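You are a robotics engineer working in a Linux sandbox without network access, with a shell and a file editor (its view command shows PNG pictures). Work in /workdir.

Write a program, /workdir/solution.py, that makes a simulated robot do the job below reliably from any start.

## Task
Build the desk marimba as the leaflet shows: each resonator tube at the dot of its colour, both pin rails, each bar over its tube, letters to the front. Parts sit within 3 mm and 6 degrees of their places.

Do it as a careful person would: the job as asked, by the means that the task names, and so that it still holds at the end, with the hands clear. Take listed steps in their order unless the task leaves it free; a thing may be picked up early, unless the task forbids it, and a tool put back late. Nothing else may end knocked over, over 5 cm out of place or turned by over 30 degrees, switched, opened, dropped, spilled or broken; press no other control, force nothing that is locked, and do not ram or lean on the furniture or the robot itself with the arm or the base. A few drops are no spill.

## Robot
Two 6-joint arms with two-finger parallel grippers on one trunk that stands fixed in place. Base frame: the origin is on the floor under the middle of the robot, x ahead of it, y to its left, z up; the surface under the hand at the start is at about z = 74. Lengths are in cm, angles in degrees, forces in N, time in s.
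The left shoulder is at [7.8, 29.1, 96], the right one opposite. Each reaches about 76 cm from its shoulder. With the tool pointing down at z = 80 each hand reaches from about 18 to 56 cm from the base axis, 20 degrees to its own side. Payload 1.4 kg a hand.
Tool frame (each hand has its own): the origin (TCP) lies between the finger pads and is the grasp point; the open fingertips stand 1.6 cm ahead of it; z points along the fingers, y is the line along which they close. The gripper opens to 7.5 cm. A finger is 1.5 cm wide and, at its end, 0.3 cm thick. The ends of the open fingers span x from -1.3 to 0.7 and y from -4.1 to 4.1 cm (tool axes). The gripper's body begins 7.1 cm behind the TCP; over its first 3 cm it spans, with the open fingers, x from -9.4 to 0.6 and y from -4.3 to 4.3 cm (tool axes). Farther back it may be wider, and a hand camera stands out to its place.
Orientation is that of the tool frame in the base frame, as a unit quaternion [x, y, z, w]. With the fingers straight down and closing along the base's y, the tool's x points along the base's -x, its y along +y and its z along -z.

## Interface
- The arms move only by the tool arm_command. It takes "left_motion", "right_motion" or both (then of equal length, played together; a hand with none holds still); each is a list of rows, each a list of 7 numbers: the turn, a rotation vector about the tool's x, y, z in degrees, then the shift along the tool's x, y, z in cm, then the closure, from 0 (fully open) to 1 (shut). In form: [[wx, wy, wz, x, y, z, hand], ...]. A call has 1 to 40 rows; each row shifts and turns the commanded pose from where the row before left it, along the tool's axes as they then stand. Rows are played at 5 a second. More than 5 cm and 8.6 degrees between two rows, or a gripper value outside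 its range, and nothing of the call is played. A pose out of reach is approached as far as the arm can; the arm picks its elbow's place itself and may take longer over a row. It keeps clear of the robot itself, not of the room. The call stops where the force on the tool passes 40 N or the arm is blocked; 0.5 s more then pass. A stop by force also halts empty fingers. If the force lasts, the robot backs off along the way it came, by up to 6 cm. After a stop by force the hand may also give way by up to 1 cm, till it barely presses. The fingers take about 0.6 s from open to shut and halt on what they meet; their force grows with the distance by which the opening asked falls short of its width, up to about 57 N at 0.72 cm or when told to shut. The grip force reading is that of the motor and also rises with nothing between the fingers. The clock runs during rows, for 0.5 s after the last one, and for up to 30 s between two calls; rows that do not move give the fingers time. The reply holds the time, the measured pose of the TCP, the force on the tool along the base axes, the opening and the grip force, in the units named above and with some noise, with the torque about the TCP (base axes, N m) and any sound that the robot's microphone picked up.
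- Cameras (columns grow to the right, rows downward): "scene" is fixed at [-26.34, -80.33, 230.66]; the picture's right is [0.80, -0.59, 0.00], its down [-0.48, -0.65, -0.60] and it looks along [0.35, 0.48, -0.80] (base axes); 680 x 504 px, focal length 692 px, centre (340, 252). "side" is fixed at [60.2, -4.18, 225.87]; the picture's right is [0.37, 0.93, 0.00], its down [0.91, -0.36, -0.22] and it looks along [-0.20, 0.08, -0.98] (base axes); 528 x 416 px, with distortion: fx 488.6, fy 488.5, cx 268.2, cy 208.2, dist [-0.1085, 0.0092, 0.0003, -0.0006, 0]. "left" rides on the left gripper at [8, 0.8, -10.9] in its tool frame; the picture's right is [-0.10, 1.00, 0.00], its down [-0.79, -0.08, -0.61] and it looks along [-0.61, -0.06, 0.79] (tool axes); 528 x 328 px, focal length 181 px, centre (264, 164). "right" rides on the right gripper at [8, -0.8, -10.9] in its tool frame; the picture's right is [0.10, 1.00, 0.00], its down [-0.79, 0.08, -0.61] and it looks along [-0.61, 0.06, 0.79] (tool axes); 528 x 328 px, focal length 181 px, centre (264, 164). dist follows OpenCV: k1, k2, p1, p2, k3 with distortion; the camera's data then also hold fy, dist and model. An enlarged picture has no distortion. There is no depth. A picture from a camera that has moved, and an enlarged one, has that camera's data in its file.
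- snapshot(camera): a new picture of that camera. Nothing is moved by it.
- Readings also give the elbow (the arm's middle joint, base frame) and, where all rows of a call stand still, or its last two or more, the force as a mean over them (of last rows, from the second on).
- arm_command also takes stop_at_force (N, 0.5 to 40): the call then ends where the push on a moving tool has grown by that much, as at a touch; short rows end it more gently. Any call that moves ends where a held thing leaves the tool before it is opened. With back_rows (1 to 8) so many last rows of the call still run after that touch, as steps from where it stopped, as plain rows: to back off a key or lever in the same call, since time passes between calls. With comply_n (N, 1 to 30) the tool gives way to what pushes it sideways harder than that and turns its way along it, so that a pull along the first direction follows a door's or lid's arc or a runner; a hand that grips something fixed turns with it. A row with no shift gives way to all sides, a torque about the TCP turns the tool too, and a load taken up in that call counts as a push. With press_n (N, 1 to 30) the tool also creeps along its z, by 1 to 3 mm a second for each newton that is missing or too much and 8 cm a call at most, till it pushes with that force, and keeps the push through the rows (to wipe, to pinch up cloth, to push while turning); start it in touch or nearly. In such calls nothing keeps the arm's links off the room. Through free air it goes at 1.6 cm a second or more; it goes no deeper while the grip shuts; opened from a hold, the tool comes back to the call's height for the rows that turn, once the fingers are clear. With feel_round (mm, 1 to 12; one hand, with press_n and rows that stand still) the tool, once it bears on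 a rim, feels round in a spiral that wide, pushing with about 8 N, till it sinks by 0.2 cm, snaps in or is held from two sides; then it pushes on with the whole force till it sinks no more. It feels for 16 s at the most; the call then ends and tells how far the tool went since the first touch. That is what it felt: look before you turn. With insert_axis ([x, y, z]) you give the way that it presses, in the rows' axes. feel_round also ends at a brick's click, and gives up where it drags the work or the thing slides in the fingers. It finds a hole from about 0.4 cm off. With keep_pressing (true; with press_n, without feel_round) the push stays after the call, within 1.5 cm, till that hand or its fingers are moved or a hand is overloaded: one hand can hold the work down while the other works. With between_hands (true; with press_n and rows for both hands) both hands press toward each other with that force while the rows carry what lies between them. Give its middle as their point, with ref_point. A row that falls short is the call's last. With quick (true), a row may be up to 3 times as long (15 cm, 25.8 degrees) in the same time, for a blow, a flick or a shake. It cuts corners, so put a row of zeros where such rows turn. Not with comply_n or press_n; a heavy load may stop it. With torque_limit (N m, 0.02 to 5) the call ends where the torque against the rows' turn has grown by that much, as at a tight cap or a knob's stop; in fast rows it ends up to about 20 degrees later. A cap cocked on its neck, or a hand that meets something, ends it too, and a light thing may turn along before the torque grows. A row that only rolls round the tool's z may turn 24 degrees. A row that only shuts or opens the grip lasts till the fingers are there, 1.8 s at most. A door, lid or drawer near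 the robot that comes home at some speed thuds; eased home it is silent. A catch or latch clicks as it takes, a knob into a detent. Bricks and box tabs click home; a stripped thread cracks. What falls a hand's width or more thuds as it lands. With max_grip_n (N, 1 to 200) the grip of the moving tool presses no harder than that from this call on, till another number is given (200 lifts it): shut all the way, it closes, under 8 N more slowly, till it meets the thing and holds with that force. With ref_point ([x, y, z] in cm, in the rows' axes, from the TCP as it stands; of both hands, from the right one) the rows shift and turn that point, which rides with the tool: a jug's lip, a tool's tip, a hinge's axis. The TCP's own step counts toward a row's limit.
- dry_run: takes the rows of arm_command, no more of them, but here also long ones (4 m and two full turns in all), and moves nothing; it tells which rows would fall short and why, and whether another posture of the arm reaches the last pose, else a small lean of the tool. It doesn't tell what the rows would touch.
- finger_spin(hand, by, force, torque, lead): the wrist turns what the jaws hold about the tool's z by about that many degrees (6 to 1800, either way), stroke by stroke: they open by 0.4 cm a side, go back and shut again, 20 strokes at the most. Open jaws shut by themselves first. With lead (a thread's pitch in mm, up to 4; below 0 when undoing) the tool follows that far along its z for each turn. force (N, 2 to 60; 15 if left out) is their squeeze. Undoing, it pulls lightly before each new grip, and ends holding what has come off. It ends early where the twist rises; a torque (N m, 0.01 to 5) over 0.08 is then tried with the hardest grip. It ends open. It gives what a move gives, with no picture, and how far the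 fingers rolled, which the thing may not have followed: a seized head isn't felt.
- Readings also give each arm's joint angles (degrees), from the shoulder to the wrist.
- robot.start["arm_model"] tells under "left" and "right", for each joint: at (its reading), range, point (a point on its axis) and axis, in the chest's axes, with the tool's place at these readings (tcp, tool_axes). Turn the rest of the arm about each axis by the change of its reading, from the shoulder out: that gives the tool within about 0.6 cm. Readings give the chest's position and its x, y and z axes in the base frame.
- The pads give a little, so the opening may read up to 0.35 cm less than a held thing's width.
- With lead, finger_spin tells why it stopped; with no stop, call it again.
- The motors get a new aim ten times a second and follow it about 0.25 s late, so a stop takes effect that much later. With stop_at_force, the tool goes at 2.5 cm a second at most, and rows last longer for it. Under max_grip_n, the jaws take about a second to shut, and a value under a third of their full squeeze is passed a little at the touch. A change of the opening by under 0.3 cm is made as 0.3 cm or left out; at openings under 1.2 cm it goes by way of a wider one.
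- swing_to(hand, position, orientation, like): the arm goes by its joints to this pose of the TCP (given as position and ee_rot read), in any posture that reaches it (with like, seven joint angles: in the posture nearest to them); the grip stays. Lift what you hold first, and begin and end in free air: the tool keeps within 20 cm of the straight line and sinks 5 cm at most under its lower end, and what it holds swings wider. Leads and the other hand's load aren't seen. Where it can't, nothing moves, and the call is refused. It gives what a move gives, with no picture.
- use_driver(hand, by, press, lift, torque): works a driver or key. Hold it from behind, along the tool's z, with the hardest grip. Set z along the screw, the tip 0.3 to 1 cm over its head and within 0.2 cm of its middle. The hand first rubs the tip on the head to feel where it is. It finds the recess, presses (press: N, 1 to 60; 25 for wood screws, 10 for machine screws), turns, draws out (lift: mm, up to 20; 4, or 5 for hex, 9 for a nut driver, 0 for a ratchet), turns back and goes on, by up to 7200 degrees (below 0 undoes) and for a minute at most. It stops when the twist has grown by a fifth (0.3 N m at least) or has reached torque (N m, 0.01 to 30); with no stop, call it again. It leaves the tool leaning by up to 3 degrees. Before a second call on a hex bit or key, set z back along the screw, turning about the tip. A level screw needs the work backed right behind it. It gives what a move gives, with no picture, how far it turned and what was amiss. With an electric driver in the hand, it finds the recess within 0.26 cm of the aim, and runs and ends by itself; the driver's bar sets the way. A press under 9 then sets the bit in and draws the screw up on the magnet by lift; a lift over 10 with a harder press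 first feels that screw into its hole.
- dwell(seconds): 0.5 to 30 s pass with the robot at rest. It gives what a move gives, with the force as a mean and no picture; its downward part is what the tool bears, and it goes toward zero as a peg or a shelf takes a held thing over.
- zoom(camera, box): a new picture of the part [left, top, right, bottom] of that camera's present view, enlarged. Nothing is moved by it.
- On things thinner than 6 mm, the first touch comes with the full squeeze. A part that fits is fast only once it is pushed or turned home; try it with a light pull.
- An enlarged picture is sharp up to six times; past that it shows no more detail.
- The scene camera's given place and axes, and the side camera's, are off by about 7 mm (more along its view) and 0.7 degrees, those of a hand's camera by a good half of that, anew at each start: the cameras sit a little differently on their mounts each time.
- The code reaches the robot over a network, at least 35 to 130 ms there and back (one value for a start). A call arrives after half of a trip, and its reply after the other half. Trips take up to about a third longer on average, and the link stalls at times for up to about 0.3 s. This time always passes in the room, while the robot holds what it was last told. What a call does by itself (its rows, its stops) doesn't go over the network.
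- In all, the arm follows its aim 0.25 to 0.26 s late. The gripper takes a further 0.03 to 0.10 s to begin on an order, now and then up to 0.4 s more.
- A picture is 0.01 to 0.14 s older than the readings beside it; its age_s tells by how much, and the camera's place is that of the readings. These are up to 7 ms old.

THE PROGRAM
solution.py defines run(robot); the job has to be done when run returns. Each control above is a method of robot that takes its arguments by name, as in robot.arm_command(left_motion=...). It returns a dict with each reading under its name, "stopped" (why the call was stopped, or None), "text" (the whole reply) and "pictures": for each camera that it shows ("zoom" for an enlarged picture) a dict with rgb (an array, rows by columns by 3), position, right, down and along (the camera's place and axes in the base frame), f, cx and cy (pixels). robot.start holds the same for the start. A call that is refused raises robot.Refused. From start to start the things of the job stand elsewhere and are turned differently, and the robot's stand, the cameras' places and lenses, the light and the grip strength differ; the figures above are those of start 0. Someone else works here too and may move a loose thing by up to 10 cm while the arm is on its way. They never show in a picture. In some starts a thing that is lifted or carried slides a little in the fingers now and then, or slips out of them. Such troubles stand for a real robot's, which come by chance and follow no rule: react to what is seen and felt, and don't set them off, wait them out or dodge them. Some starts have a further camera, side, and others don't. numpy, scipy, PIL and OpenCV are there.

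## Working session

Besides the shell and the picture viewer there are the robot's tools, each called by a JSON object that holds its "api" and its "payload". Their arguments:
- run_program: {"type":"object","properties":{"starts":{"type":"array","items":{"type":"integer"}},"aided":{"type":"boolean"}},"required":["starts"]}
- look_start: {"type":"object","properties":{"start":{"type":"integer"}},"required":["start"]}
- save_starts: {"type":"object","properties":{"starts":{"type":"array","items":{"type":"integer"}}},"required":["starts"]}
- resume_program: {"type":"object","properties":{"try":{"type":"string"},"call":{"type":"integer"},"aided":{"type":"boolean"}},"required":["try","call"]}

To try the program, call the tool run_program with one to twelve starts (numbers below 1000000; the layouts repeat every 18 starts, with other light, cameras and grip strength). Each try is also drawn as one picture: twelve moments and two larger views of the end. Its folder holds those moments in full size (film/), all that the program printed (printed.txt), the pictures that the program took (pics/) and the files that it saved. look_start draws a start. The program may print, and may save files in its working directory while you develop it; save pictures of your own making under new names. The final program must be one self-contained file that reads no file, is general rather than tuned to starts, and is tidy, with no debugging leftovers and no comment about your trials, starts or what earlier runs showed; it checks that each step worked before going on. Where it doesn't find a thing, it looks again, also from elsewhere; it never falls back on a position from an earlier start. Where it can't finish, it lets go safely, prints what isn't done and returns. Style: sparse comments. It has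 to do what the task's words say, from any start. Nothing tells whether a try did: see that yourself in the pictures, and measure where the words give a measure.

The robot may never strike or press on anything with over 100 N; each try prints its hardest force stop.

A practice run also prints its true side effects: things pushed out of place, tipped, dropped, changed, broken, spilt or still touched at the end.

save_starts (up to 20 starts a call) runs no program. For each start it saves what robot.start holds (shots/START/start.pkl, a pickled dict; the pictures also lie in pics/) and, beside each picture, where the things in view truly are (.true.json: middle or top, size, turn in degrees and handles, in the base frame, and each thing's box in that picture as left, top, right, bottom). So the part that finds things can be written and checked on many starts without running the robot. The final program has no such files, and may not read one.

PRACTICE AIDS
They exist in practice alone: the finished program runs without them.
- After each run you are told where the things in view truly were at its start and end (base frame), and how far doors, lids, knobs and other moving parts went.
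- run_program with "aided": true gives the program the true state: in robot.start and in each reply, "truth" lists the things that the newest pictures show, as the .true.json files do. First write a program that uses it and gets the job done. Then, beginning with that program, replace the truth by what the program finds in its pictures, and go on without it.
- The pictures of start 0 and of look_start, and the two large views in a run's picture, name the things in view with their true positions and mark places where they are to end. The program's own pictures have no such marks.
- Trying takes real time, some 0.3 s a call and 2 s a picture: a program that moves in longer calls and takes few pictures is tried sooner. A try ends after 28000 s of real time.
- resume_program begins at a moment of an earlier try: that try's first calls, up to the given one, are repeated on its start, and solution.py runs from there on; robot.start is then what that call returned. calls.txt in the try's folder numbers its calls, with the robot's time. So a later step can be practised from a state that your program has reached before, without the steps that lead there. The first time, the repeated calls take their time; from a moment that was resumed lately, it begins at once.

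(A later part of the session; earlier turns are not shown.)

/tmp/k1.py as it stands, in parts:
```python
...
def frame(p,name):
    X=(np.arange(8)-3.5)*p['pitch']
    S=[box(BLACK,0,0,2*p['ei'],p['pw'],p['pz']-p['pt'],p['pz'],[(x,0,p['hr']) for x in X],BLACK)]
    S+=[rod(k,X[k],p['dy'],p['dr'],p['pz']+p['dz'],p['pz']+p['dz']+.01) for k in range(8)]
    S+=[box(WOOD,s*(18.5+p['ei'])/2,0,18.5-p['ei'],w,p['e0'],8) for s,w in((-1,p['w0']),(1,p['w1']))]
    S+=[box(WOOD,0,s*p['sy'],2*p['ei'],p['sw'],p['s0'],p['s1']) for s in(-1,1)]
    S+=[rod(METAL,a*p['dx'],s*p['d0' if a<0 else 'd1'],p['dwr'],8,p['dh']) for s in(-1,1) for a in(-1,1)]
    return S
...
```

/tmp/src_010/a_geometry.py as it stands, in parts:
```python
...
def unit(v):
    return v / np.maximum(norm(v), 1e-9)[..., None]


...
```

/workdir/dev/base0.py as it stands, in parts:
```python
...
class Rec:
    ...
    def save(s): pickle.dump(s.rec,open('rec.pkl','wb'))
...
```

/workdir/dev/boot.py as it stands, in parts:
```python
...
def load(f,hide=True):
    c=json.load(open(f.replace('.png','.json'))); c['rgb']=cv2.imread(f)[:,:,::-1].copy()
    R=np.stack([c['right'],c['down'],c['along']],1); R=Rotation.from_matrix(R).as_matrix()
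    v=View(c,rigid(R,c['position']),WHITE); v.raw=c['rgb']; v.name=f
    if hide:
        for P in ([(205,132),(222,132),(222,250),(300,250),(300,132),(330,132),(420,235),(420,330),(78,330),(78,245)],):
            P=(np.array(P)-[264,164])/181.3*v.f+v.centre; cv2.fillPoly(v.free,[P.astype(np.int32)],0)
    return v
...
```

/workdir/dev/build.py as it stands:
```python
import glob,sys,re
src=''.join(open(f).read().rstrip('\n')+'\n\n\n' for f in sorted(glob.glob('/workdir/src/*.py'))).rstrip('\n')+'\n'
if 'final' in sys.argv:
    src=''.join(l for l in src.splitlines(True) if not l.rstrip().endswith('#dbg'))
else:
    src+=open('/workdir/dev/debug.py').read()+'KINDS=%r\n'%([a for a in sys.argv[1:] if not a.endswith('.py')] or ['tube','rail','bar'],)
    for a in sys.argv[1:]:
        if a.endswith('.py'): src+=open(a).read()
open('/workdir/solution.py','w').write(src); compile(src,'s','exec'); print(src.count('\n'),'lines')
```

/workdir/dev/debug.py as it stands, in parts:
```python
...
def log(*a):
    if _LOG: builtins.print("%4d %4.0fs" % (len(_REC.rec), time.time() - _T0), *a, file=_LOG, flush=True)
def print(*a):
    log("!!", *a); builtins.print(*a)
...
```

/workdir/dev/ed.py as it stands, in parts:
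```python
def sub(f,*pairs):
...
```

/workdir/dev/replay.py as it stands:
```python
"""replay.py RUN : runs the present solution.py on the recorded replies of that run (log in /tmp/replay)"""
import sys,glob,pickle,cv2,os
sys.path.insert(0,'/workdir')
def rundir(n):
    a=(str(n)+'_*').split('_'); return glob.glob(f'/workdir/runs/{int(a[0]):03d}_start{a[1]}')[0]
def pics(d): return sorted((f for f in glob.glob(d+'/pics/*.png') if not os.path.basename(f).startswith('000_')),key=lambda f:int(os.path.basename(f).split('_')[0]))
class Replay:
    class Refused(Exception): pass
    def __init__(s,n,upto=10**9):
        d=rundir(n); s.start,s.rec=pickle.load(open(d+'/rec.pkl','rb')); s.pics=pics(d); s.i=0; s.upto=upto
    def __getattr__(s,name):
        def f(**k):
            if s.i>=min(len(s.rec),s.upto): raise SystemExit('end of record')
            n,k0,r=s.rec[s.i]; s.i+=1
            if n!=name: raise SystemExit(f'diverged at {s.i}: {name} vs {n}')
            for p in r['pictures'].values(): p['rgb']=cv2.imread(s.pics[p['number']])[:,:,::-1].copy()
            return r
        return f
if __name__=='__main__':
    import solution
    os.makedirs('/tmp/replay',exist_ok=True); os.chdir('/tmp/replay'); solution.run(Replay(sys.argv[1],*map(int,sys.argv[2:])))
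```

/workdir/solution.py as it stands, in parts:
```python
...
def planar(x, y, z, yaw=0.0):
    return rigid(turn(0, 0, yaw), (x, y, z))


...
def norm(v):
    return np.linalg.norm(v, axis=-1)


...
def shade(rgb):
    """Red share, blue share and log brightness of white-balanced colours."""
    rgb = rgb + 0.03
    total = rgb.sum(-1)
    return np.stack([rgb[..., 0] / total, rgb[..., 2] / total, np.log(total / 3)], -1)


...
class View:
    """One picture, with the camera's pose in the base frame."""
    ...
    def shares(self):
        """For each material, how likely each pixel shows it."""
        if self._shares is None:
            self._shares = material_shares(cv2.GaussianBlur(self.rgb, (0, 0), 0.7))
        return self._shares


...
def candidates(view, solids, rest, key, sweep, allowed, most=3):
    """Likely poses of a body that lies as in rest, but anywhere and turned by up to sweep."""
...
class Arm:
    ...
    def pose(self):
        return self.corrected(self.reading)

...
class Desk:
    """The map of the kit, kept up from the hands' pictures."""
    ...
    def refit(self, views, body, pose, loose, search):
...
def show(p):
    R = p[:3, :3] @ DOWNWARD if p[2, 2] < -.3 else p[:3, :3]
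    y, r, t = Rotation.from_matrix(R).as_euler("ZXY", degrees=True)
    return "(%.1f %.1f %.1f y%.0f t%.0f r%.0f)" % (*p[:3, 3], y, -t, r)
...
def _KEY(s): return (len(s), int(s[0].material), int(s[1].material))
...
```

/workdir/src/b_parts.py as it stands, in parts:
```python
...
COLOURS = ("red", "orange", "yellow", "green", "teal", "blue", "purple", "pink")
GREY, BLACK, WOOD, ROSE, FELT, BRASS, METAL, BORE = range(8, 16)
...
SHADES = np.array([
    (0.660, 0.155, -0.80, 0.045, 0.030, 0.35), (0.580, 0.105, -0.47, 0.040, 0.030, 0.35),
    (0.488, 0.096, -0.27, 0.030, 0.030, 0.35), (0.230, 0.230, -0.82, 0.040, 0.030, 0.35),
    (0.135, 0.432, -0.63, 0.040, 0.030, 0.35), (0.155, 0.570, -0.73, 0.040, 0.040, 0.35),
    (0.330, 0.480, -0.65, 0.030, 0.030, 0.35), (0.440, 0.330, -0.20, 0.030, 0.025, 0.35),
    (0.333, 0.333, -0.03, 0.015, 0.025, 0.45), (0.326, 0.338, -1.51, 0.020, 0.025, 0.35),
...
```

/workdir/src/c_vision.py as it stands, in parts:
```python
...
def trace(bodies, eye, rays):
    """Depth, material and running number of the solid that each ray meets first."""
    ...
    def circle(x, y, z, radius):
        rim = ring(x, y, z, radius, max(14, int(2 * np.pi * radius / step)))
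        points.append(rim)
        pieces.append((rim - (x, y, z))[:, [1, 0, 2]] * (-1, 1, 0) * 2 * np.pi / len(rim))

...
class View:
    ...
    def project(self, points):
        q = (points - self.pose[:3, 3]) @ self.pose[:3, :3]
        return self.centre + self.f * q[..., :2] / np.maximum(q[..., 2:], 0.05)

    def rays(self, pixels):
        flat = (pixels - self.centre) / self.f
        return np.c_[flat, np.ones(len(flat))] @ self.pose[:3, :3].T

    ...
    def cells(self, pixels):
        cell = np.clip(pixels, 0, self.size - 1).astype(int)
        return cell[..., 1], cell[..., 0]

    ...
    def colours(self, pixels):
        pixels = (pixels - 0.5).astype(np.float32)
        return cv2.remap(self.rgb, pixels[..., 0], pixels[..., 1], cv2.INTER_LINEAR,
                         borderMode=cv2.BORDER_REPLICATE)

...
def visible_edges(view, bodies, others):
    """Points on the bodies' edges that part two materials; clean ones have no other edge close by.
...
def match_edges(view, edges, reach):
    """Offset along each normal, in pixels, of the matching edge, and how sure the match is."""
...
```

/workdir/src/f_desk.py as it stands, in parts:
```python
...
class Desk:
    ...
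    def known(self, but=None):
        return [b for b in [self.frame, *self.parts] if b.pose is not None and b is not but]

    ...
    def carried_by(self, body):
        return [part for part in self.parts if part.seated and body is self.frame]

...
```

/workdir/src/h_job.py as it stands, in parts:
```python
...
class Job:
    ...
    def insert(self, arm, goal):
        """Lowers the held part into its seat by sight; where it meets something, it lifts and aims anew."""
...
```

```bash
cd /workdir && ls runs; python3 - <<'E'
import pickle,glob,json
for f in sorted(glob.glob('runs/*/rec.pkl')):
    try: s,rec=pickle.load(open(f,'rb'))
    except Exception as e: continue
    if 'truth' in s: print(f,len(rec),str(s['truth'][:2])[:600])
for i in (0,5):
    f=sorted(glob.glob(f'shots/{i}/pics/*scene*.true.json'))[0]
    print(str(json.load(open(f)))[:700])
E
for r in 0 1 5 12; do echo == $r; dev/lg 13_$r 0 2000 130 'offsets|sits' | grep -B1 -E 'sits' | grep -A1 offsets | grep -v '^--' | sed -E 's/offsets //; s/\] \[[^]]*\] \[[^]]*\]$/]/; s/^[0-9]+ sits//; s/True//' | paste - - ; done
```

```text
002_start6
003_start6
004_start4
005_start16
006_start7
007_start1
008_start1
009_start1
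010_start1
010_start12
011_start1
012_start1
013_start0
013_start1
013_start12
013_start17
013_start5
013_start7
{'time_s': 0.0, 'things': [{'name': 'marimba frame', 'centre': [44.8, 10.1, 78.9], 'size': [37.0, 15.2, 9.8], 'yaw': 86.0, 'tilt': 0, 'foot_top_z': [74.0, 83.8], 'box': [301, 197, 414, 315]}, {'name': 'resonator tube', 'centre': [17.8, 45.5, 77.7], 'size': [3.6, 3.6, 7.4], 'yaw': -97.0, 'tilt': 0, 'foot_top_z': [74.0, 81.3], 'box': [200, 201, 210, 216]}, {'name': 'tone bar', 'centre': [39.0, -20.8, 74.7], 'size': [3.4, 20.5, 1.5], 'yaw': -90.0, 'tilt': 0, 'foot_top_z': [74.0, 75.5], 'box': [370, 318, 440, 371]}, {'name': 'resonator tube', 'centre': [32.1, -14.3, 77.2], 'size': [3.6, 3.6, 6.5], 'yaw': -78.0, 'tilt': 0, 'foot_top_z': [74.0, 80.5], 'box': [363, 323, 377, 346]}, {'name': 'tone b
{'time_s': 0.0, 'things': [{'name': 'marimba frame', 'centre': [48.3, 10.9, 78.9], 'size': [37.0, 15.2, 9.8], 'yaw': -96.0, 'tilt': 0, 'foot_top_z': [74.0, 83.8], 'box': [305, 167, 444, 307]}, {'name': 'resonator tube', 'centre': [31.4, 45.6, 77.7], 'size': [3.6, 3.6, 7.4], 'yaw': -111.0, 'tilt': 0, 'foot_top_z': [74.0, 81.3], 'box': [383, 127, 394, 137]}, {'name': 'tone bar', 'centre': [48.6, -22.0, 74.7], 'size': [3.4, 20.5, 1.5], 'yaw': -88.0, 'tilt': 0, 'foot_top_z': [74.0, 75.5], 'box': [256, 315, 338, 377]}, {'name': 'resonator tube', 'centre': [32.6, -20.2, 77.2], 'size': [3.6, 3.6, 6.5], 'yaw': -103.0, 'tilt': 0, 'foot_top_z': [74.0, 80.5], 'box': [235, 285, 254, 309]}, {'name': 'ton
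== 0
133 .88/332 [-.03 -.04 -5.53]	 red tube .82/63  [.05 -.09 -.08]
194 .98/274 [.03 .07 -4.65]	 orange tube .81/59  [-.01 -.09 -.12]
223 .95/285 [.05 .08 -3.91]	 yellow tube .82/59  [.03 -.08 -.12]
343 .97/238 [-.05 .09 -3.84]	 green tube .79/48  [-.09 -.01 -.2]
369 .90/236 [-.01 .04 -2.9]	 teal tube .79/53  [-. -.02 -.19]
417 .74/541 [-.02 .03 -2.16]	 blue tube .80/48  [-.01 -. -.14]
448 .86/427 [.06 -.04 -1.85]	 purple tube .81/54  [.01 .02 -.08]
512 .81/286 [.03 .05 -1.33]	 pink tube .80/51  [-.04 -.02 -.19]
639 .77/318 [.21 -.23 -1.51] [.21 -.09 -1.74]	 front rail .91/287  [.03 .03 .27] [.1 .02 .21]
== 1
81 .87/271 [-.1 .06 -5.56]	 red tube .79/53  [.12 -.03 -.2]
152 .85/541 [.04 -.03 -4.57]	 orange tube .81/60  [.01 -.05 -.17]
181 .85/234 [.1 .02 -4.02]	 yellow tube .80/53  [.02 -.08 -.2]
224 .89/451 [.05 -.06 -3.49]	 green tube .81/65  [. .06 -.1]
256 .96/262 [-.02 -.02 -2.89]	 teal tube .80/54  [.01 . -.16]
293 .73/373 [.19 -.04 -2.43]	 blue tube .82/66  [-.01 -.07 -.07]
322 .88/433 [.01 -.02 -1.75]	 purple tube .81/61  [-.03 -.02 -.14]
352 .79/273 [.07 .04 -1.46]	 pink tube .82/57  [.05 .01 -.11]
438 .91/414 [.08 -.02 -.99] [.1 -.06 -1.95]	 rear rail .88/350  [. .01 .5] [-.11 .02 .16]
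470 .90/655 [-.11 -.01 -1.22] [-.12 .04 -1.91]	 front rail .89/391  [.04 .01 .16] [-.07 .01 .3]
524 .81/883 [.01 .07 -2.29] [-.04 .07 -2.33]	 red bar .94/156  [.07 .08 .02] [.06 .02 -.]
549 .70/1014 [-.01 .08 -2.35] [-.04 .08 -2.31]	 orange bar .98/150  [.04 -.07 .09] [.04 -.07 .07]
576 .81/964 [.04 .06 -2.6] [.02 .06 -2.61]	 yellow bar .89/257  [.09 -.09 .03] [.09 -.07 -.02]
608 .84/777 [. .07 -2.29] [-.03 .07 -2.27]	 green bar .93/135  [. .08 -.02] [. .09 .]
641 .78/929 [.04 .03 -2.65] [.03 .03 -2.62]	 teal bar .94/164  [.04 .12 -.04] [.04 .09 -.04]
668 .77/774 [.04 .01 -2.6] [.03 .01 -2.62]	 blue bar .97/149  [.01 -.09 .] [.01 -.11 -.01]
694 .78/598 [.1 .08 -2.56] [.09 .08 -2.55]	 purple bar .91/159  [.04 -.1 -.] [.04 -.1 .]
722 .70/331 [-.06 .03 -2.35] [-.06 .03 -2.38]	 pink bar .94/181  [.03 .06 -.09] [.03 .07 -.03]
== 5
139 .89/263 [-.03 -.1 -5.56]	 red tube .80/53  [.1 .09 -.22]
233 .77/386 [-.12 .14 -4.5]	 orange tube .66/49  [.26 .03 -.33]
271 .76/237 [. -.08 -3.87]	 yellow tube .81/52  [-.01 -.07 -.26]
331 .63/535 [.01 .01 -3.54]	 green tube .81/56  [.01 -.04 -.19]
375 .76/423 [.06 .11 -2.79]	 teal tube .46/61  [.2 .05 -.11]
430 .87/275 [-. -.04 -2.26]	 blue tube .81/53  [.13 -.07 -.13]
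464 .68/499 [.02 -.01 -1.51]	 purple tube .79/63  [-.02 -.05 -.09]
495 .79/325 [-.08 .05 -1.47]	 pink tube .89/75  [.05 .09 .01]
536 .61/425 [.04 -.04 -1.14] [.05 -.02 -1.81]	 rear rail .90/350  [.07 -.01 .5] [-.01 -. .18]
580 .67/629 [-.08 .05 -1.5] [-.08 -.05 -1.8]	 front rail .83/378  [-.02 .02 .1] [-.01 .02 .06]
628 .70/835 [.05 .07 -2.41] [-.04 .07 -2.36]	 red bar .94/159  [.05 -.03 .08] [.05 -.03 .01]
731 .73/1115 [-.03 .12 -2.32] [-.08 .12 -2.38]	 yellow bar .96/161  [.06 -.01 .05] [.06 .02 .01]
776 .73/1232 [.07 .01 -2.45] [-.03 .01 -2.46]	 green bar .99/157  [.04 -.12 .01] [.04 -.13 -.01]
833 .69/1017 [.06 .03 -2.42] [-.02 .02 -2.42]	 teal bar .99/159  [.02 -.12 .01] [.02 -.12 -.02]
859 .70/682 [.05 .06 -2.56] [.04 .06 -2.41]	 blue bar .71/136  [.04 -.11 .07] [.04 -.09 .02]
883 .73/540 [.02 -.01 -2.5] [.03 -.01 -2.54]	 purple bar .96/160  [.02 -.11 -.02] [.02 -.11 -.03]
910 .65/353 [-. -.02 -2.51] [.02 -.02 -2.54]	 pink bar .97/149  [.03 .1 -.06] [.03 .1 -.02]
== 12
86 .88/469 [-.01 -.01 -5.53]	 red tube .80/54  [.03 -.06 -.18]
162 .75/474 [-.04 -.15 -4.88]	 orange tube .81/57  [-.06 -.01 -.09]
191 .89/284 [-.1 -.1 -3.97]	 yellow tube .81/57  [.01 .1 -.12]
231 .85/325 [-.07 .08 -3.46]	 green tube .89/81  [.08 .1 -.01]
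284 .86/530 [-.02 -.06 -2.71]	 teal tube .82/64  [.02 -.03 -.09]
315 .83/526 [.11 .01 -1.65]	 blue tube .82/59  [.13 .02 -.09]
348 .83/414 [.14 .13 -1.66]	 purple tube .86/74  [.06 -.05 .03]
388 .86/285 [.06 -.06 -1.52]	 pink tube .81/54  [-.14 -. -.13]
450 .52/303 [.21 .2 -1.57] [.2 .08 -1.76]	 rear rail .90/242  [.19 -.03 .23] [.08 -.03 .02]
482 .77/681 [.01 .25 -1.76] [.03 -.06 -1.82]	 front rail .81/354  [-.02 -.01 .05] [-.02 -.01 .06]
531 .72/896 [-.05 -.02 -2.57] [-.04 -.02 -2.52]	 red bar .88/156  [-.01 .01 -.11] [-.01 .02 -.1]
560 .67/1029 [.01 .07 -2.32] [-.01 .07 -2.33]	 orange bar .82/140  [.1 -.12 .15] [.1 -.12 .01]
585 .75/979 [-.02 .03 -2.28] [.02 .03 -2.27]	 yellow bar .96/138  [.04 -.13 .05] [.04 -.13 -.04]
610 .74/1038 [.08 .1 -2.06] [.04 .1 -1.87]	 green bar .96/159  [.1 . -.] [.1 .04 -.06]
642 .82/819 [-.09 .06 -2.61] [-.1 .06 -2.57]	 blue bar .91/128  [-. .06 .02] [-. .08 -.04]
715 .57/682 [.01 -.05 -2.57] [-.01 -.05 -2.5]	 pink bar .95/179  [-.04 .01 -.07] [-.04 .04 -.08]
812 .78/674 [.12 -.1 -2.56] [.06 -.1 -2.58]	 teal bar .93/136  [-.04 -.05 -.11] [-.04 .08 -.07]
```

```bash
cd /workdir && for r in 1 5 12; do echo == $r; dev/lg 13_$r 0 2000 110 '!!|FAILED' ; done; dev/lg 13_0 372 379 160 | grep -v missed;  dev/lg 13_0 451 460 160 | grep -v missed; python3 dev/ov.py 13_5 3 0.8 "660:orange bar" "236:orange tube" "234:orange tube" "292:frame:0"
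```

```text
== 1
88 !! orange tube: the orange tube is not where it was
375 !! rear rail: the frame is not where it was
732 !! The marimba is built.
== 5
159 !! orange tube: the orange tube has shifted in the fingers
291 !! green tube: the frame is not where it was
710 ===== orange bar FAILED
803 !! teal bar: the teal bar is not where it was
997 ===== orange bar FAILED
1080 ===== orange bar FAILED
1086 !! Stopped: a step of the leaflet could not be finished
1087 !! Not in place: orange bar
== 12
117 !! orange tube: the orange tube has shifted in the fingers
613 !! teal bar: no way to take the teal bar to its place
613 ===== teal bar FAILED
656 !! purple bar: the purple bar slipped out
693 !! purple bar: no way to take the purple bar to its place
693 ===== purple bar FAILED
745 !! teal bar: no way to take the teal bar to its place
745 ===== teal bar FAILED
751 !! purple bar: no way to take the purple bar to its place
751 ===== purple bar FAILED
779 !! teal bar: the fingers did not get round the teal bar
820 !! purple bar: no way to take the purple bar to its place
820 ===== purple bar FAILED
825 !! Stopped: a step of the leaflet could not be finished
826 !! Not in place: purple bar
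372 sits teal tube .79/53 True [-. -.02 -.19]
372 ===== teal tube seated
372 ===== blue tube
372 plan blue tube left (20.3 -15.8 78.2 y-1 t-0 r0) total 1.1 here .4 seat .7
373 travel left (20.3 -15.8 87.3 y-1 t-0 r0) off [-.31 -.03 .57] [-68. 56. 43. 79. . -67.]
374 observe left level [-.4 1. .21] | blue tube .74/39 [.15 -.82 -.68] | front rail .96/251 [-.1 1.23 .17] | frame .92/230 [-.51 -.05 .07]
374 pick 4.0 off [1.08 -.4 -9.43] [-.24 .79 -.82] change [-.77 -.42 .] [. . -.]
376 observe left level [-.1 .33 .08] | red bar .71/28 [-.04 -.63 -.03] | front rail .89/216 [.32 1.3 .01] | frame .88/203 [-.17 -.33 -.01]
378 observe left level [.11 .16 .05] | red bar .68/66 [-1.25 -.6 -.16] | front rail .96/369 [.18 .44 .04] | frame .87/205 [-.3 -.4 -.01]
378 !! blue tube: the blue tube is not where it was
379 travel left (21.2 -16.0 87.4 y-0 t1 r0) off [.1 .04 -.7] [-67. 60. 39. 81. . -67.]
451 sits purple tube .81/54 True [.01 .02 -.08]
451 ===== purple tube seated
451 ===== pink tube
451 plan pink tube right (19.8 -24.2 77.5 y-30 t-10 r-0) total 7.7 here .6 seat inf
452 travel left (26.0 38.0 98.0 y-0 t-0 r0) off [-.04 .05 .21] [18. -4. 109. 74. 1. 17.]
453 travel right (19.8 -24.2 87.5 y-30 t-10 r-0) off [-.13 -.08 .09] [8. -4. 140. 53. 4. 37.]
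454 observe right level [1.1 .3 .04] | pink tube .74/35 [-.66 .55 -.35] | front rail .78/192 [-1.4 .11 .1] | teal bar .75/43 [-.87 -.64 -.25] | frame .89/207 [-
454 pick 4.0 off [.35 -.63 -10.03] [-1.38 .75 -.21] change [-.54 -.51 -.09] [. . -.01]
456 observe right level [.37 -.28 -.42] | pink tube .79/47 [.25 1.23 .04] | teal bar .84/76 [1.12 -.61 -.24]
456 pick 1.8 off [-.02 -.16 -4.38] [.08 -.21 -1.17] change [-.51 -.56 -.09] [. . -.01]
458 observe right level [. . .]
460 observe right level [.21 -.3 -.2] | teal bar .86/99 [.39 -.14 -.06]
460 !! pink tube: the pink tube is not where it was
```

View /tmp/a.png

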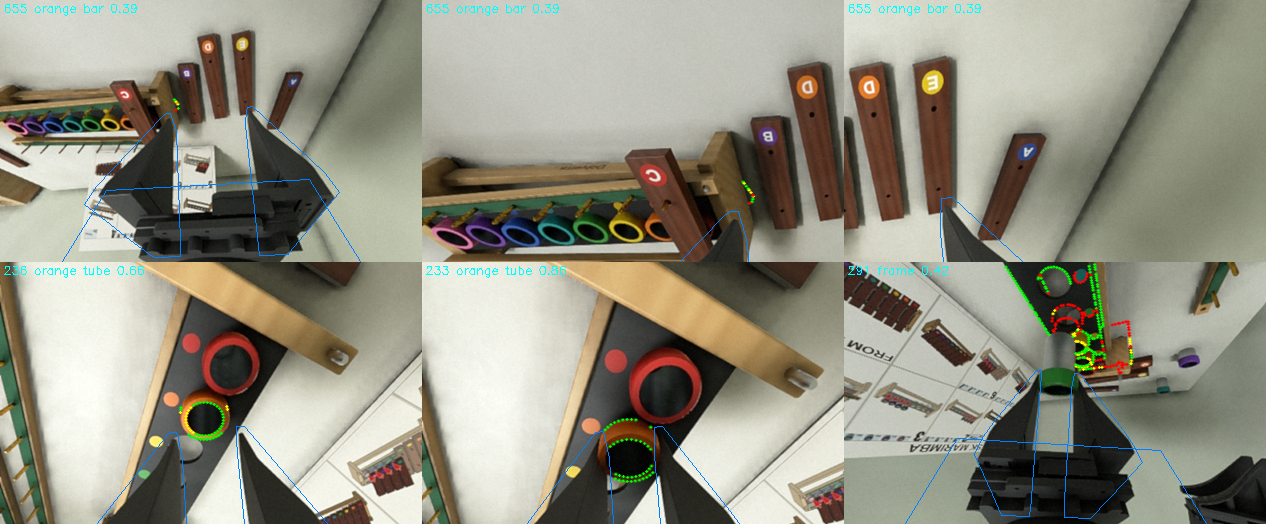

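```bash
cd /workdir && cp solution.py /tmp/sol_013.py && cp -r src /tmp/src_013 && python3 dev/ov.py 13_0 3 0.8 "376:" "378::1" "458:" && cp /tmp/a.png /tmp/b1.png; python3 dev/ov.py 13_5 3 0.8 "159:orange tube" "803::0" "803::1" && cp /tmp/a.png /tmp/b2.png;  python3 dev/ov.py 13_12 3 0.8 "117:orange tube" "779::0" "693::0" && cp /tmp/a.png /tmp/b3.png; python3 dev/ov.py 13_1 3 0.8 "88::0" "88::1" "375:frame:0"; python3 -c "
import cv2,numpy as np
cv2.imwrite('/tmp/a.png',np.vstack([cv2.imread(f'/tmp/{n}.png') for n in ('b1','b2','b3','a')]))"; dev/lg 13_5 145 160 120 | grep -v missed;  dev/lg 13_12 106 117 120 | grep -v missed; dev/lg 13_12 648 660 120 | grep -v missed
```

```text
145 travel left (31.6 -22.5 87.6 y-60 t34 r0) off [-.11 .42 -.22] [-64. 49. 63. 31. 1. -3.]
146 observe left level [-.47 -.06 .22] | orange tube .79/61 [.75 .15 .11] | blue tube .72/35 [.27 .95 -.01] | pink tube 
146 pick 4.0 off [-.03 -.3 -6.56] [-.13 -1.37 -1.06] change [.15 -.06 -.1] [-. -. -.]
148 observe left level [.41 .23 .16] | orange tube .77/65 [.57 .59 .02] | blue tube .79/50 [-.32 -.21 .] | red bar .94/1
148 pick 1.8 off [-.05 .27 -4.] [-.27 .33 .1] change [.23 -.18 -.15] [.02 . .03]
150 observe left level [-.06 .07 .07] | orange tube .72/82 [.48 .22 .03] | blue tube .95/83 [-.22 .29 -.] | red bar .96/
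150 pick 1.5 off [.08 .19 -1.53] [.05 .03 .13] change [.33 -.05 -.22] [.05 . .07]
152 at [-.01 .01 .34] [-.9 .4 .7]
153 gap 3.38 [.3 -1.1 2.6]
155 grip .54/46 [-.24 .73 .] [-.07 -.11 .02]
155 destination direct 3.2 best .9
156 travel left (49.6 21.7 92.1 y-49 t34 r-1) off [.12 .28 .86] [-5. 18. 97. 33. -23. 38.]
157 observe left level [-.48 .31 .31] | frame .83/431 [-. .39 .01] | rear rail .78/184 [-.02 -1.26 -.05] | front rail .7
159 grip .48/77 [.37 .08 .] [.01 -. .03]
159 grip .37/87 [2.82 -.37 -.01] [.05 -.07 .25]
159 !! orange tube: the orange tube has shifted in the fingers
160 travel left (49.0 20.9 92.1 y-50 t34 r-1) off [.19 -.01 -.36] [-6. 19. 98. 33. -24. 38.]
160 destination direct inf best .9
108 grip .69/93 [-.16 .01 -.] [. -.06 .03]
108 offsets .91/667 [.04 -.17 1.58] [-.02 .48 -.15] [.4 1. 1.3]
111 grip .73/93 [-.06 .05 -.] [. -.04 .02]
111 offsets .89/660 [-.05 -.08 .34] [-.18 -.13 -.01] [-.3 -.4 .5]
113 grip .65/91 [-.05 .01 -.] [-. -.01 .]
113 offsets .88/670 [-.03 -.06 .34] [-.06 -.15 -.02] [.3 -.7 1.1]
115 grip .71/89 [-.32 . -.] [. -.04 .01]
115 offsets .91/673 [-.04 -.06 -.48] [-.27 -.15 -.04] [.4 .3 7.]
117 grip .47/77 [-.78 -.04 .] [. -.1 .17]
117 grip .49/79 [-4.34 -.33 .03] [.03 -.69 .27]
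117 !! orange tube: the orange tube has shifted in the fingers
649 observe left level [.14 -.23 -.08] | purple bar 1.00/135 [-.09 .08 -.02] | frame .76/339 [.13 -.07 .01]
649 pick 1.8 off [.02 .12 -4.63] [-.36 -.21 -.41] change [.39 .46 -.2] [-.06 . -.12]
651 observe left level [.07 .01 -.01] | purple bar 1.00/164 [.02 . -.]
651 pick 1.5 off [-.1 .14 -1.6] [-.44 .17 -.39] change [.36 .59 -.18] [-.18 . -.36]
652 at [.22 .11 .06] [-1. -.1 4.]
653 gap 3.34 [-3.1 -.2 4.]
655 grip .98/114 [-.14 .13 .26] [-.01 .02 -.]
655 destination direct inf best 3.9
656 TEXT stopped in row 6 (left hand): the held thing left the tool; the commanded pose is now the measured one
656 !! purple bar: the purple bar slipped out
658 travel left (44.0 19.2 90.1 y-11 t27 r0) off [. -.05 -.] [-16. 17. 106. 33. 1. -5.]
659 travel left (40.0 14.0 97.0 y-20 t12 r0) off [.35 .08 -.02] [-24. 24. 78. 68. . -4.]
```

View /tmp/a.png

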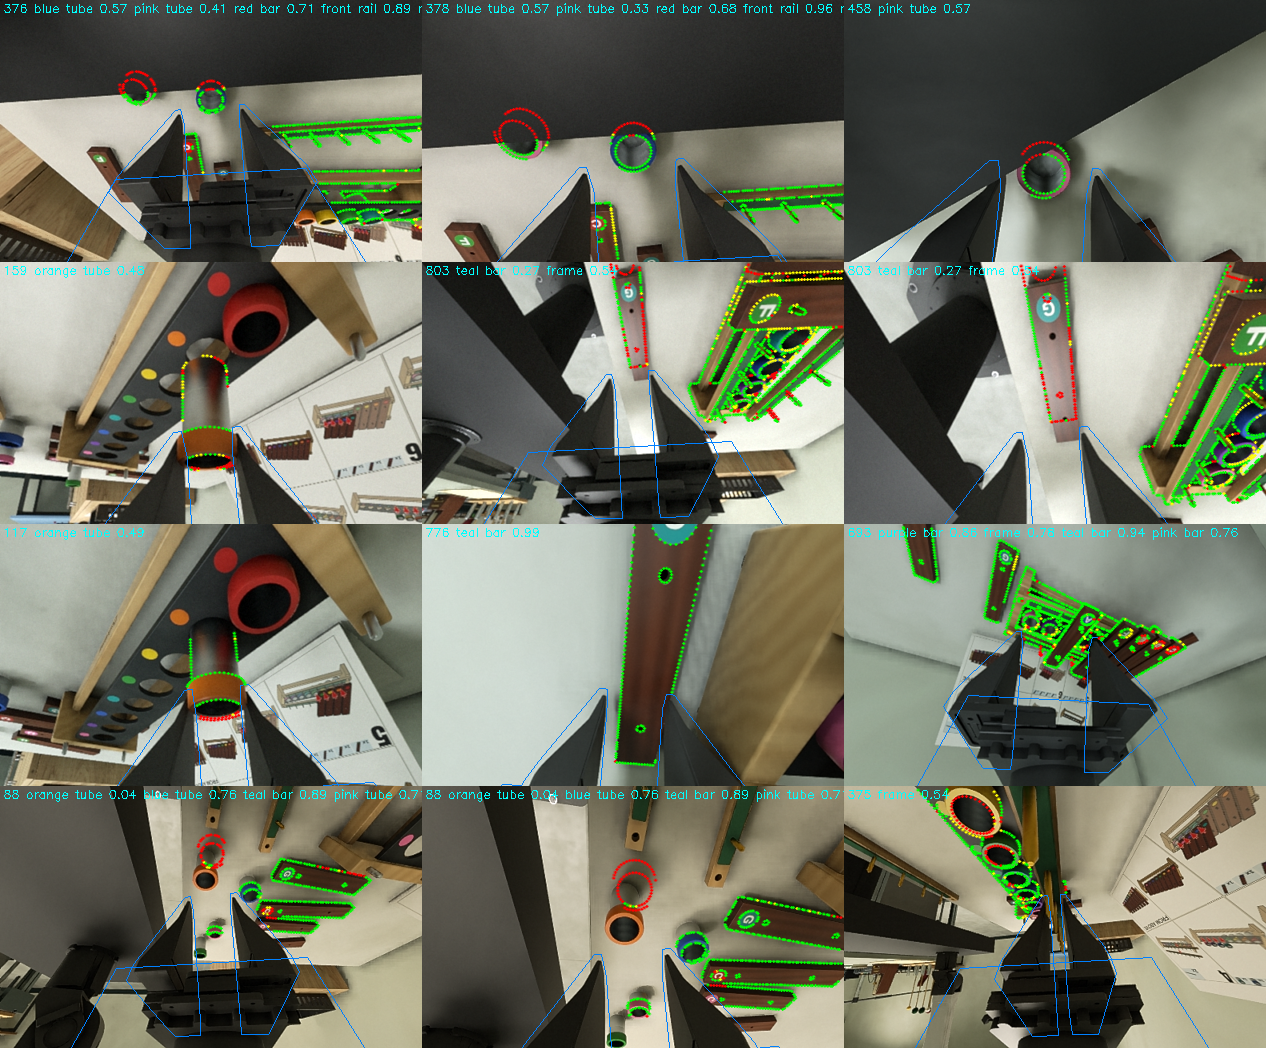

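```bash
cd /workdir && cat > dev/data.py <<'E'
"""helpers on recorded runs"""
import sys,pickle,cv2,numpy as np,functools,glob
sys.path[:0]=['/workdir','/workdir/dev']
from replay import rundir,pics
import solution as S
S.note_fit=lambda *a:None
class Run:
    def __init__(s,name):
        s.name=name; d=rundir(name); s.P=pics(d); s.F=pickle.load(open(d+'/fits.pkl','rb')); s.start,s.rec=pickle.load(open(d+'/rec.pkl','rb'))
        s.meta={p['number']:p for _,_,r in s.rec for p in r['pictures'].values()}
    def view(s,n,pose,white,hidden):
        v=S.View({**s.meta[n],'rgb':cv2.imread(s.P[n])[:,:,::-1]},pose,white)
        for h in hidden: cv2.fillConvexPoly(v.free,h,0)
        return v
    def views(s,f): return [s.view(*v) for v in f['views']]
    def at(s,call,name=''):
        c=min((f['call'] for f in s.F if name in f['name']),key=lambda c:abs(c-call))
        return [f for f in s.F if f['call']==c and name in f['name']]
    def desk(s,f):
        """the map as it was at that fit"""
        D=S.Desk(); body=next(b for b in [D.frame,*D.parts] if b.name==f['name']); used={body}
        def take(k):
            b=next(b for b in [D.frame,*D.parts] if S._KEY(b.solids)[1:]==k[1:] and b not in used); used.add(b); return b
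        for k,p in f['others']: take(k).pose=p
        body.pose=f['pose']
        for k,p in f['bodies'][1:]:
            b=take(k); b.pose=f['pose']@p
        if D.frame.pose is not None:
            a,b=D.rails
            near=lambda x,y: x.pose is not None and np.linalg.norm((D.frame.pose@y.seat-x.pose)[:3,3])<.01
            if near(a,b) or near(b,a): a.pose,b.pose=b.pose,a.pose; body={a:b,b:a}.get(body,body)
            for b in D.parts: b.seated=near(b,b)
        return D,body
E
python3 - <<'E'
exec(open('/workdir/dev/data.py').read())
for run,call,name,px in (('13_5',655,'orange bar',(259,58)),('13_1',88,'orange tube',(256,131))):
    R=Run(run); f=R.at(call,name)[0]; V=R.views(f); D,b=R.desk(f); v=V[0]
    x,y=px; print(f['views'][0][2]); print(S.shade(v.rgb[y-1:y+1,x-8:x+9:4]).reshape(-1,3)[:5]); print(v.shares[1][y-6:y+7:3,x-8:x+9:2])
    c=S.candidates(v,b.solids,S.planar(0,0,74),1,b.sweep,lambda p:np.ones(len(p),bool),4); print([S.show(p) for p in c])
    for p in c:
        r=D.refit(V,b,p,(4,4,5,2,2,1.5),.9); print(S.show(r.pose),r.quality,r.count,r.score,r.hues_agree)
E
```

```text
[187.   187.25 174.25]
[[ 0.52  0.18 -1.08]
 [ 0.48  0.21 -0.26]
 [ 0.4   0.29 -0.12]
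 [ 0.42  0.26 -0.09]
 [ 0.55  0.15 -0.86]]
[[0.   0.01 0.15 0.31 0.21 0.08 0.1  0.09 0.  ]
 [0.   0.16 0.12 0.   0.   0.   0.   0.22 0.12]
 [0.01 0.17 0.   0.   0.   0.   0.   0.2  0.24]
 [0.   0.18 0.04 0.   0.   0.   0.   0.06 0.14]
 [0.   0.02 0.14 0.11 0.03 0.02 0.05 0.06 0.01]]
['(51.1 21.0 74.0 y33 t-0 r0)', '(54.0 21.4 74.0 y18 t-0 r0)', '(61.5 19.4 74.0 y-46 t-0 r0)', '(58.7 20.9 74.0 y-21 t-0 r0)']
(51.4 21.2 74.0 y33 t-0 r-0) 0.0 0 0 False
(54.4 21.0 74.2 y17 t-0 r0) 0.3888888888888889 18 -4 True
(61.5 19.4 74.0 y-46 t-0 r0) 0.0 0 0 False
(58.7 20.9 74.0 y-21 t-0 r0) 0.0 0 0 False
[154.5 146.  121.5]
[[0.34 0.33 0.25]
 [0.4  0.28 0.15]
 [0.43 0.25 0.03]
 [0.41 0.27 0.11]
 [0.35 0.33 0.31]]
[[0.01 0.01 0.   0.   0.   0.   0.   0.02 0.29]
 [0.   0.   0.   0.01 0.01 0.03 0.01 0.   0.  ]
 [0.   0.   0.   0.   0.   0.   0.   0.   0.  ]
 [0.   0.   0.   0.   0.   0.   0.   0.   0.  ]
 [0.   0.   0.   0.   0.   0.   0.   0.   0.  ]]
['(24.4 -16.6 74.0 y-0 t-0 r0)']
(25.0 -16.6 74.1 y-0 t-0 r-0) 0.022595686280618553 119 -109 True
```

```bash
cd /workdir && cat > dev/colours.py <<'E'
exec(open('/workdir/dev/data.py').read())
out=[]
rng=np.random.default_rng(0)
for ri,run in enumerate(sys.argv[1:]):
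    R=Run(run); best={}
    for f in R.F:
        if f['q']>.7 and f['n']>40: best[f['call'],f['name']]=f
    L=list(best.values()); L=[L[i] for i in rng.permutation(len(L))[:260]]
    for f in L:
        D,b=R.desk(f); v=R.view(*f['views'][-1]); w,h=v.size
        own=[(b.solids,f['pose'])]+[(p.solids,p.pose) for p in D.carried_by(b)]
        oth=[(o.solids,o.pose) for o in D.known(b) if o not in D.carried_by(b)]
        px=np.stack(np.meshgrid(np.arange(0,w,2),np.arange(0,h,2)),-1)+.5
        d,m,o=(t.reshape(px.shape[:2]) for t in S.trace(own+oth,v.pose[:3,3],v.rays(px.reshape(-1,2))))
        n=sum(len(s) for s,_ in own); m=np.where((o>=0)&(o<n)&(v.free[::2,::2]>0),m,99).astype(np.uint8)
        k=np.ones((3,3),np.uint8); ok=(cv2.erode(m,k)==cv2.dilate(m,k))&(m<99)
        for mm in np.unique(m[ok]):
            c=v.rgb[::2,::2][ok&(m==mm)]; c=c[rng.permutation(len(c))[:25]]
            out.append(np.c_[c,np.full(len(c),mm),np.full(len(c),ri),np.full(len(c),'bar' in f['name'])])
np.save('/tmp/colours.npy',np.vstack(out))
E
time python3 dev/colours.py 13_0 13_1 13_5 13_7 13_12 13_17 && cat > /tmp/plot.py <<'E'
import numpy as np,cv2,sys
sys.path.insert(0,'/workdir'); import solution as S
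A=np.load('/tmp/colours.npy'); np.random.default_rng(0).shuffle(A); sh=S.shade(A[:,:3]); m=A[:,3].astype(int)
col=[(0,0,255),(0,140,255),(0,220,220),(0,200,0),(200,200,0),(255,60,0),(200,0,160),(200,140,255),(0,0,0),(0,0,0),(90,150,170),(30,30,110),(60,90,0),(0,110,110),(150,150,150),(0,0,0)]
im=np.full((640,1280,3),255,np.uint8)
u=(sh[:,0]-sh[:,1])/2**.5; v=(2/3-sh[:,0]-sh[:,1])*1.5**.5
for a,b,l,k in zip(u,v,sh[:,2],m):
    im[int(np.clip(320-b*780,0,639)),int(np.clip(320+a*700,0,639))]=col[k]
    if k in(0,1,2,7,10,11,13): im[int(np.clip(120-l*220,0,639)),int(np.clip(900+np.degrees(np.arctan2(b,a))*4.5,640,1279))]=col[k]
cv2.imwrite('/tmp/a.png',im)
for k in np.unique(m):
    s=m==k; sat=np.hypot(u,v)[s]; z=(u+1j*v)[s]; z=z[sat>.4*np.percentile(sat,80)]; h0=np.angle(z.sum()); dh=np.degrees(np.angle(z/np.exp(1j*h0)))
    print(k,s.sum(),'hue %.0f'%np.degrees(h0),np.percentile(dh,(3,16,50,84,97)).round(),'sat',np.percentile(sat,(3,16,50,84,97)).round(3),'L',np.percentile(sh[s,2],(3,16,50,84,97)))
E
python3 /tmp/plot.py
```

```text
0 4090 hue -28 [-2. -1. -0.  1.  3.] sat [0.02 0.22 0.37 0.45 0.51] L [-1.85 -1.23 -0.74 -0.43  0.29]
1 4648 hue -5 [-6. -2.  0.  2.  4.] sat [0.04 0.27 0.34 0.39 0.44] L [-1.65 -1.04 -0.51 -0.2   0.27]
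2 5414 hue 20 [-6. -2.  0.  2.  4.] sat [0.02 0.19 0.31 0.35 0.38] L [-1.57 -0.95 -0.37 -0.03  0.25]
3 5413 hue 90 [-14.  -3.   1.   3.   7.] sat [0.03 0.2  0.25 0.3  0.35] L [-2.16 -1.51 -0.99 -0.55 -0.  ]
4 5973 hue 151 [-17.  -2.   1.   3.   8.] sat [0.03 0.17 0.26 0.29 0.33] L [-2.1  -1.31 -0.62 -0.3   0.17]
5 5282 hue -166 [-4. -2. -0.  2.  6.] sat [0.04 0.21 0.3  0.34 0.39] L [-2.14 -1.51 -0.69 -0.32  0.2 ]
6 4309 hue -125 [-11.  -2.   0.   2.   8.] sat [0.02 0.09 0.2  0.23 0.28] L [-1.97 -1.36 -0.55 -0.25  0.34]
7 3452 hue -59 [-19.  -6.   0.   5.  13.] sat [0.04 0.12 0.15 0.19 0.21] L [-1.83 -0.98 -0.28 -0.    0.17]
9 7294 hue 131 [-146.  -98.   23.   60.   93.] sat [0.01 0.01 0.02 0.04 0.07] L [-2.88 -1.98 -1.39 -0.95 -0.53]
10 11148 hue 5 [-4. -2. -0.  2.  4.] sat [0.08 0.11 0.13 0.16 0.19] L [-1.42 -1.03 -0.55 -0.14  0.02]
11 9397 hue -14 [-5. -2. -0.  2.  7.] sat [0.09 0.13 0.17 0.2  0.24] L [-1.9  -1.39 -1.07 -0.86 -0.69]
12 5875 hue 115 [-14.  -5.   2.   5.   8.] sat [0.1  0.11 0.12 0.14 0.16] L [-2.08 -1.35 -0.94 -0.74 -0.64]
13 3354 hue 13 [-19.  -4.   0.   3.  26.] sat [0.23 0.27 0.31 0.35 0.39] L [-2.17 -1.63 -1.05 -0.72 -0.56]
14 12980 hue 121 [-130. -105.   34.   55.   66.] sat [0.01 0.01 0.03 0.05 0.14] L [-2.71 -1.75 -0.94 -0.4  -0.07]
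real	1m15.601s
user	1m13.167s
sys	0m1.294s
```

View /tmp/a.png

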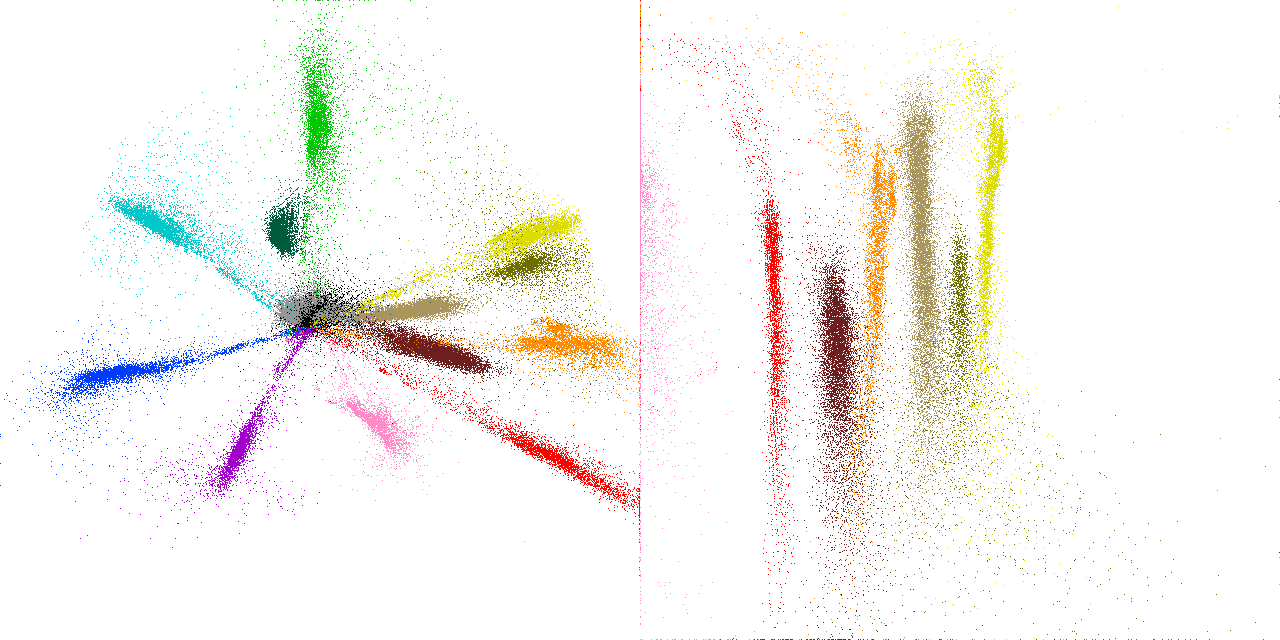

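```bash
cd /workdir && cat dev/ed.py && python3 - <<'E'
import sys; sys.path.insert(0,'/workdir/dev')
from ed import sub
sub('b',("# Per material: red share","CONTRAST = ~np.eye(len(SHADES), dtype=bool)"),'''# Per material: hue, saturation and log brightness against the table. Light hardly changes the hue.
HUE, SATURATION, BRIGHTNESS = np.array([
    (-28, 0.35, -0.7), (-5, 0.32, -0.45), (20, 0.29, -0.3), (90, 0.24, -0.85),
    (151, 0.25, -0.6), (-166, 0.29, -0.7), (-125, 0.19, -0.55), (-59, 0.145, -0.25),
    (0, 0, -0.05), (0, 0, -1.5), (5, 0.13, -0.5), (-14, 0.16, -1.05),
    (116, 0.12, -0.95), (13, 0.30, -1.0), (0, 0, -0.7), (-14, 0.10, -2.0)], np.float32).T
HUE_AXIS = np.exp(1j * np.radians(HUE))
SPREADS = np.stack([0.022 + 0.17 * SATURATION, np.where(SATURATION, 0.009 + 0.03 * SATURATION, 0.022),
                    np.full_like(HUE, 0.5)])
SPREADS[:, METAL], SPREADS[:, BORE] = (0.025, 0.025, 0.9), (0.08, 0.04, 0.6)
CONTRAST = ~np.eye(len(HUE), dtype=bool)''')
sub('c',("def shade(rgb):","class View:"),'''def shade(rgb):
    """Chroma, as a complex number whose angle is the hue, and log brightness of white-balanced colours."""
    red, green, blue = np.moveaxis(rgb + 0.03, -1, 0)
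    total = red + green + blue
    return (0.707 * (red - blue) + 0.408j * (2 * green - red - blue)) / total, np.log(total / 3)


def likeness(chroma, brightness, material):
    off, spread = chroma / HUE_AXIS[material] - SATURATION[material], SPREADS[:, material]
    grain = (0.003 * np.exp(-brightness)) ** 2
    distance = (off.real ** 2 / (spread[0] ** 2 + grain) + off.imag ** 2 / (spread[1] ** 2 + grain)
                + ((brightness - BRIGHTNESS[material]) / spread[2]) ** 2)
    return np.square(np.square(1 / (1 + distance / 6)))


class View:''',
'''        self._shares = None
''','',
("    @property\n    def shares","Edges = namedtuple"),'''    @cached_property
    def shares(self):
        """For each material, how likely each pixel shows it."""
        shades = shade(cv2.GaussianBlur(self.rgb, (0, 0), 0.7))
        like = np.stack([likeness(*shades, material) for material in range(len(HUE))])
        return like / (like.sum(0) + 1e-4)


Edges = namedtuple''',
'''likeness(shades, edges.inner[:, None]), likeness(shades, edges.outer[:, None])''','''likeness(*shades, edges.inner[:, None]), likeness(*shades, edges.outer[:, None])''',
("    expected = unit((SHADES","    sure = (np.max"),'''    found, known = (np.stack([chroma.real, chroma.imag, 0.15 * brightness], -1)
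                    for chroma, brightness in (shades, (SATURATION * HUE_AXIS, BRIGHTNESS)))
    expected = unit(known[edges.inner] - known[edges.outer])
    agreement = (unit(found[:, 1:-5] - found[:, 5:-1]) * expected[:, None]).sum(-1)
    sure = (np.max''',
("    chroma = np.zeros((len(SHADES), 2))","    return (hues == shown)"),'''    chroma = np.zeros(len(HUE), complex)
    for view, edges, *_ in matches:
        inside = view.rgb[view.cells(view.project(edges.points) - 2 * edges.normals)]
        np.add.at(chroma, edges.inner, shade(inside)[0])
    shown = np.flatnonzero(abs(chroma[:len(COLOURS)]) > 0.4)
    hues = (chroma[shown, None] / HUE_AXIS[:len(COLOURS)]).real.argmax(1)
    return (hues == shown)''')
E
python3 dev/build.py; grep -n SHADES src/*; sed -n '/^def shade/,/^class View/p' src/c_vision.py | tail -8; cat >> dev/data.py <<'E'
def draw(v,bodies,others,sc=1,box=None,text=''):
    im=np.clip(v.rgb[...,::-1]*170,0,255).astype(np.uint8); im=(255*(im/255.)**.75).astype(np.uint8)
    ed=S.visible_edges(v,bodies,others); Q=v.project(ed.points); o=np.zeros(2)
    if box:
        c=(Q.min(0)+Q.max(0))/2; h=np.ptp(Q,axis=0).max()/2+8; sc=box/2/h; o=c-h
        im=cv2.warpAffine(im,np.array([[sc,0,(.5-o[0])*sc-.5],[0,sc,(.5-o[1])*sc-.5]]),(box,box),flags=cv2.INTER_CUBIC)
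    else: im=cv2.resize(im,None,fx=sc,fy=sc,interpolation=cv2.INTER_CUBIC)
    if len(Q):
        off,su=S.match_edges(v,ed,3)
        for q,e,s in zip((Q-o)*sc,off,su):
            cv2.circle(im,(int((q[0]-.5)*16),int((q[1]-.5)*16)),16,(0,255,0) if s>.12 and abs(e)<1.2 else (0,255,255) if s>.12 else (0,0,255),-1,cv2.LINE_AA,4)
    cv2.putText(im,text,(3,12),0,.4,(255,255,0)); return im
def sheet(ims,cols):
    while len(ims)%cols: ims.append(ims[0]*0)
    cv2.imwrite('/tmp/a.png',np.vstack([np.hstack(ims[i:i+cols]) for i in range(0,len(ims),cols)]))
E
cat > /tmp/t1.py <<'E'
exec(open('/workdir/dev/data.py').read())
ims=[]
for run,calls,name in (('13_0',(229,231,233,252),'green tube'),('13_5',(146,150,155,159),'orange tube'),('13_5',(189,193,211,218),'orange tube')):
    R=Run(run)
    for c in calls:
        f=R.at(c,name)[0]; V=R.views(f); D,b=R.desk(f); r=D.refit(V,b,b.pose,(2,2,2,.3,.3,.3),.4)
        ims.append(draw(V[-1],[(b.solids,r.pose)],[(o.solids,o.pose) for o in D.known(b)],box=310,text=f'{c} {r.quality:.2f} {(r.score/r.count+1)/2:.2f}/{r.count}'))
sheet(ims,4)
E
python3 /tmp/t1.py
```

```text
def sub(f,*pairs):
    import glob
    f=glob.glob('/workdir/src/'+f+'_*.py')[0] if len(f)==1 else f
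    s=open(f).read()
    for a,b in zip(pairs[::2],pairs[1::2]):
        if isinstance(a,tuple):
            i=s.index(a[0]); j=s.index(a[1],i) if a[1] else len(s); s=s[:i]+b+s[j:]
        else:
            assert a in s,a; s=s.replace(a,b)
    open(f,'w').write(s)
src/b_parts.py:17:CONTRAST = ~np.eye(len(HUE), dtype=bool)CONTRAST = ~np.eye(len(SHADES), dtype=bool)
    off, spread = chroma / HUE_AXIS[material] - SATURATION[material], SPREADS[:, material]
    grain = (0.003 * np.exp(-brightness)) ** 2
    distance = (off.real ** 2 / (spread[0] ** 2 + grain) + off.imag ** 2 / (spread[1] ** 2 + grain)
                + ((brightness - BRIGHTNESS[material]) / spread[2]) ** 2)
    return np.square(np.square(1 / (1 + distance / 6)))


class View:class View:Traceback (most recent call last):
  File "/workdir/dev/build.py", line 9, in <module>
    open('/workdir/solution.py','w').write(src); compile(src,'s','exec'); print(src.count('\n'),'lines')
                                                 ~~~~~~~^^^^^^^^^^^^^^^^
  File "s", line 107
    CONTRAST = ~np.eye(len(HUE), dtype=bool)CONTRAST = ~np.eye(len(SHADES), dtype=bool)
                                            ^^^^^^^^
SyntaxError: invalid syntax
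Traceback (most recent call last):
  File "/tmp/t1.py", line 1, in <module>
    exec(open('/workdir/dev/data.py').read())
    ~~~~^^^^^^^^^^^^^^^^^^^^^^^^^^^^^^^^^^^^^
  File "<string>", line 5, in <module>
  File "/workdir/solution.py", line 107
    CONTRAST = ~np.eye(len(HUE), dtype=bool)CONTRAST = ~np.eye(len(SHADES), dtype=bool)
                                            ^^^^^^^^
SyntaxError: invalid syntax
```

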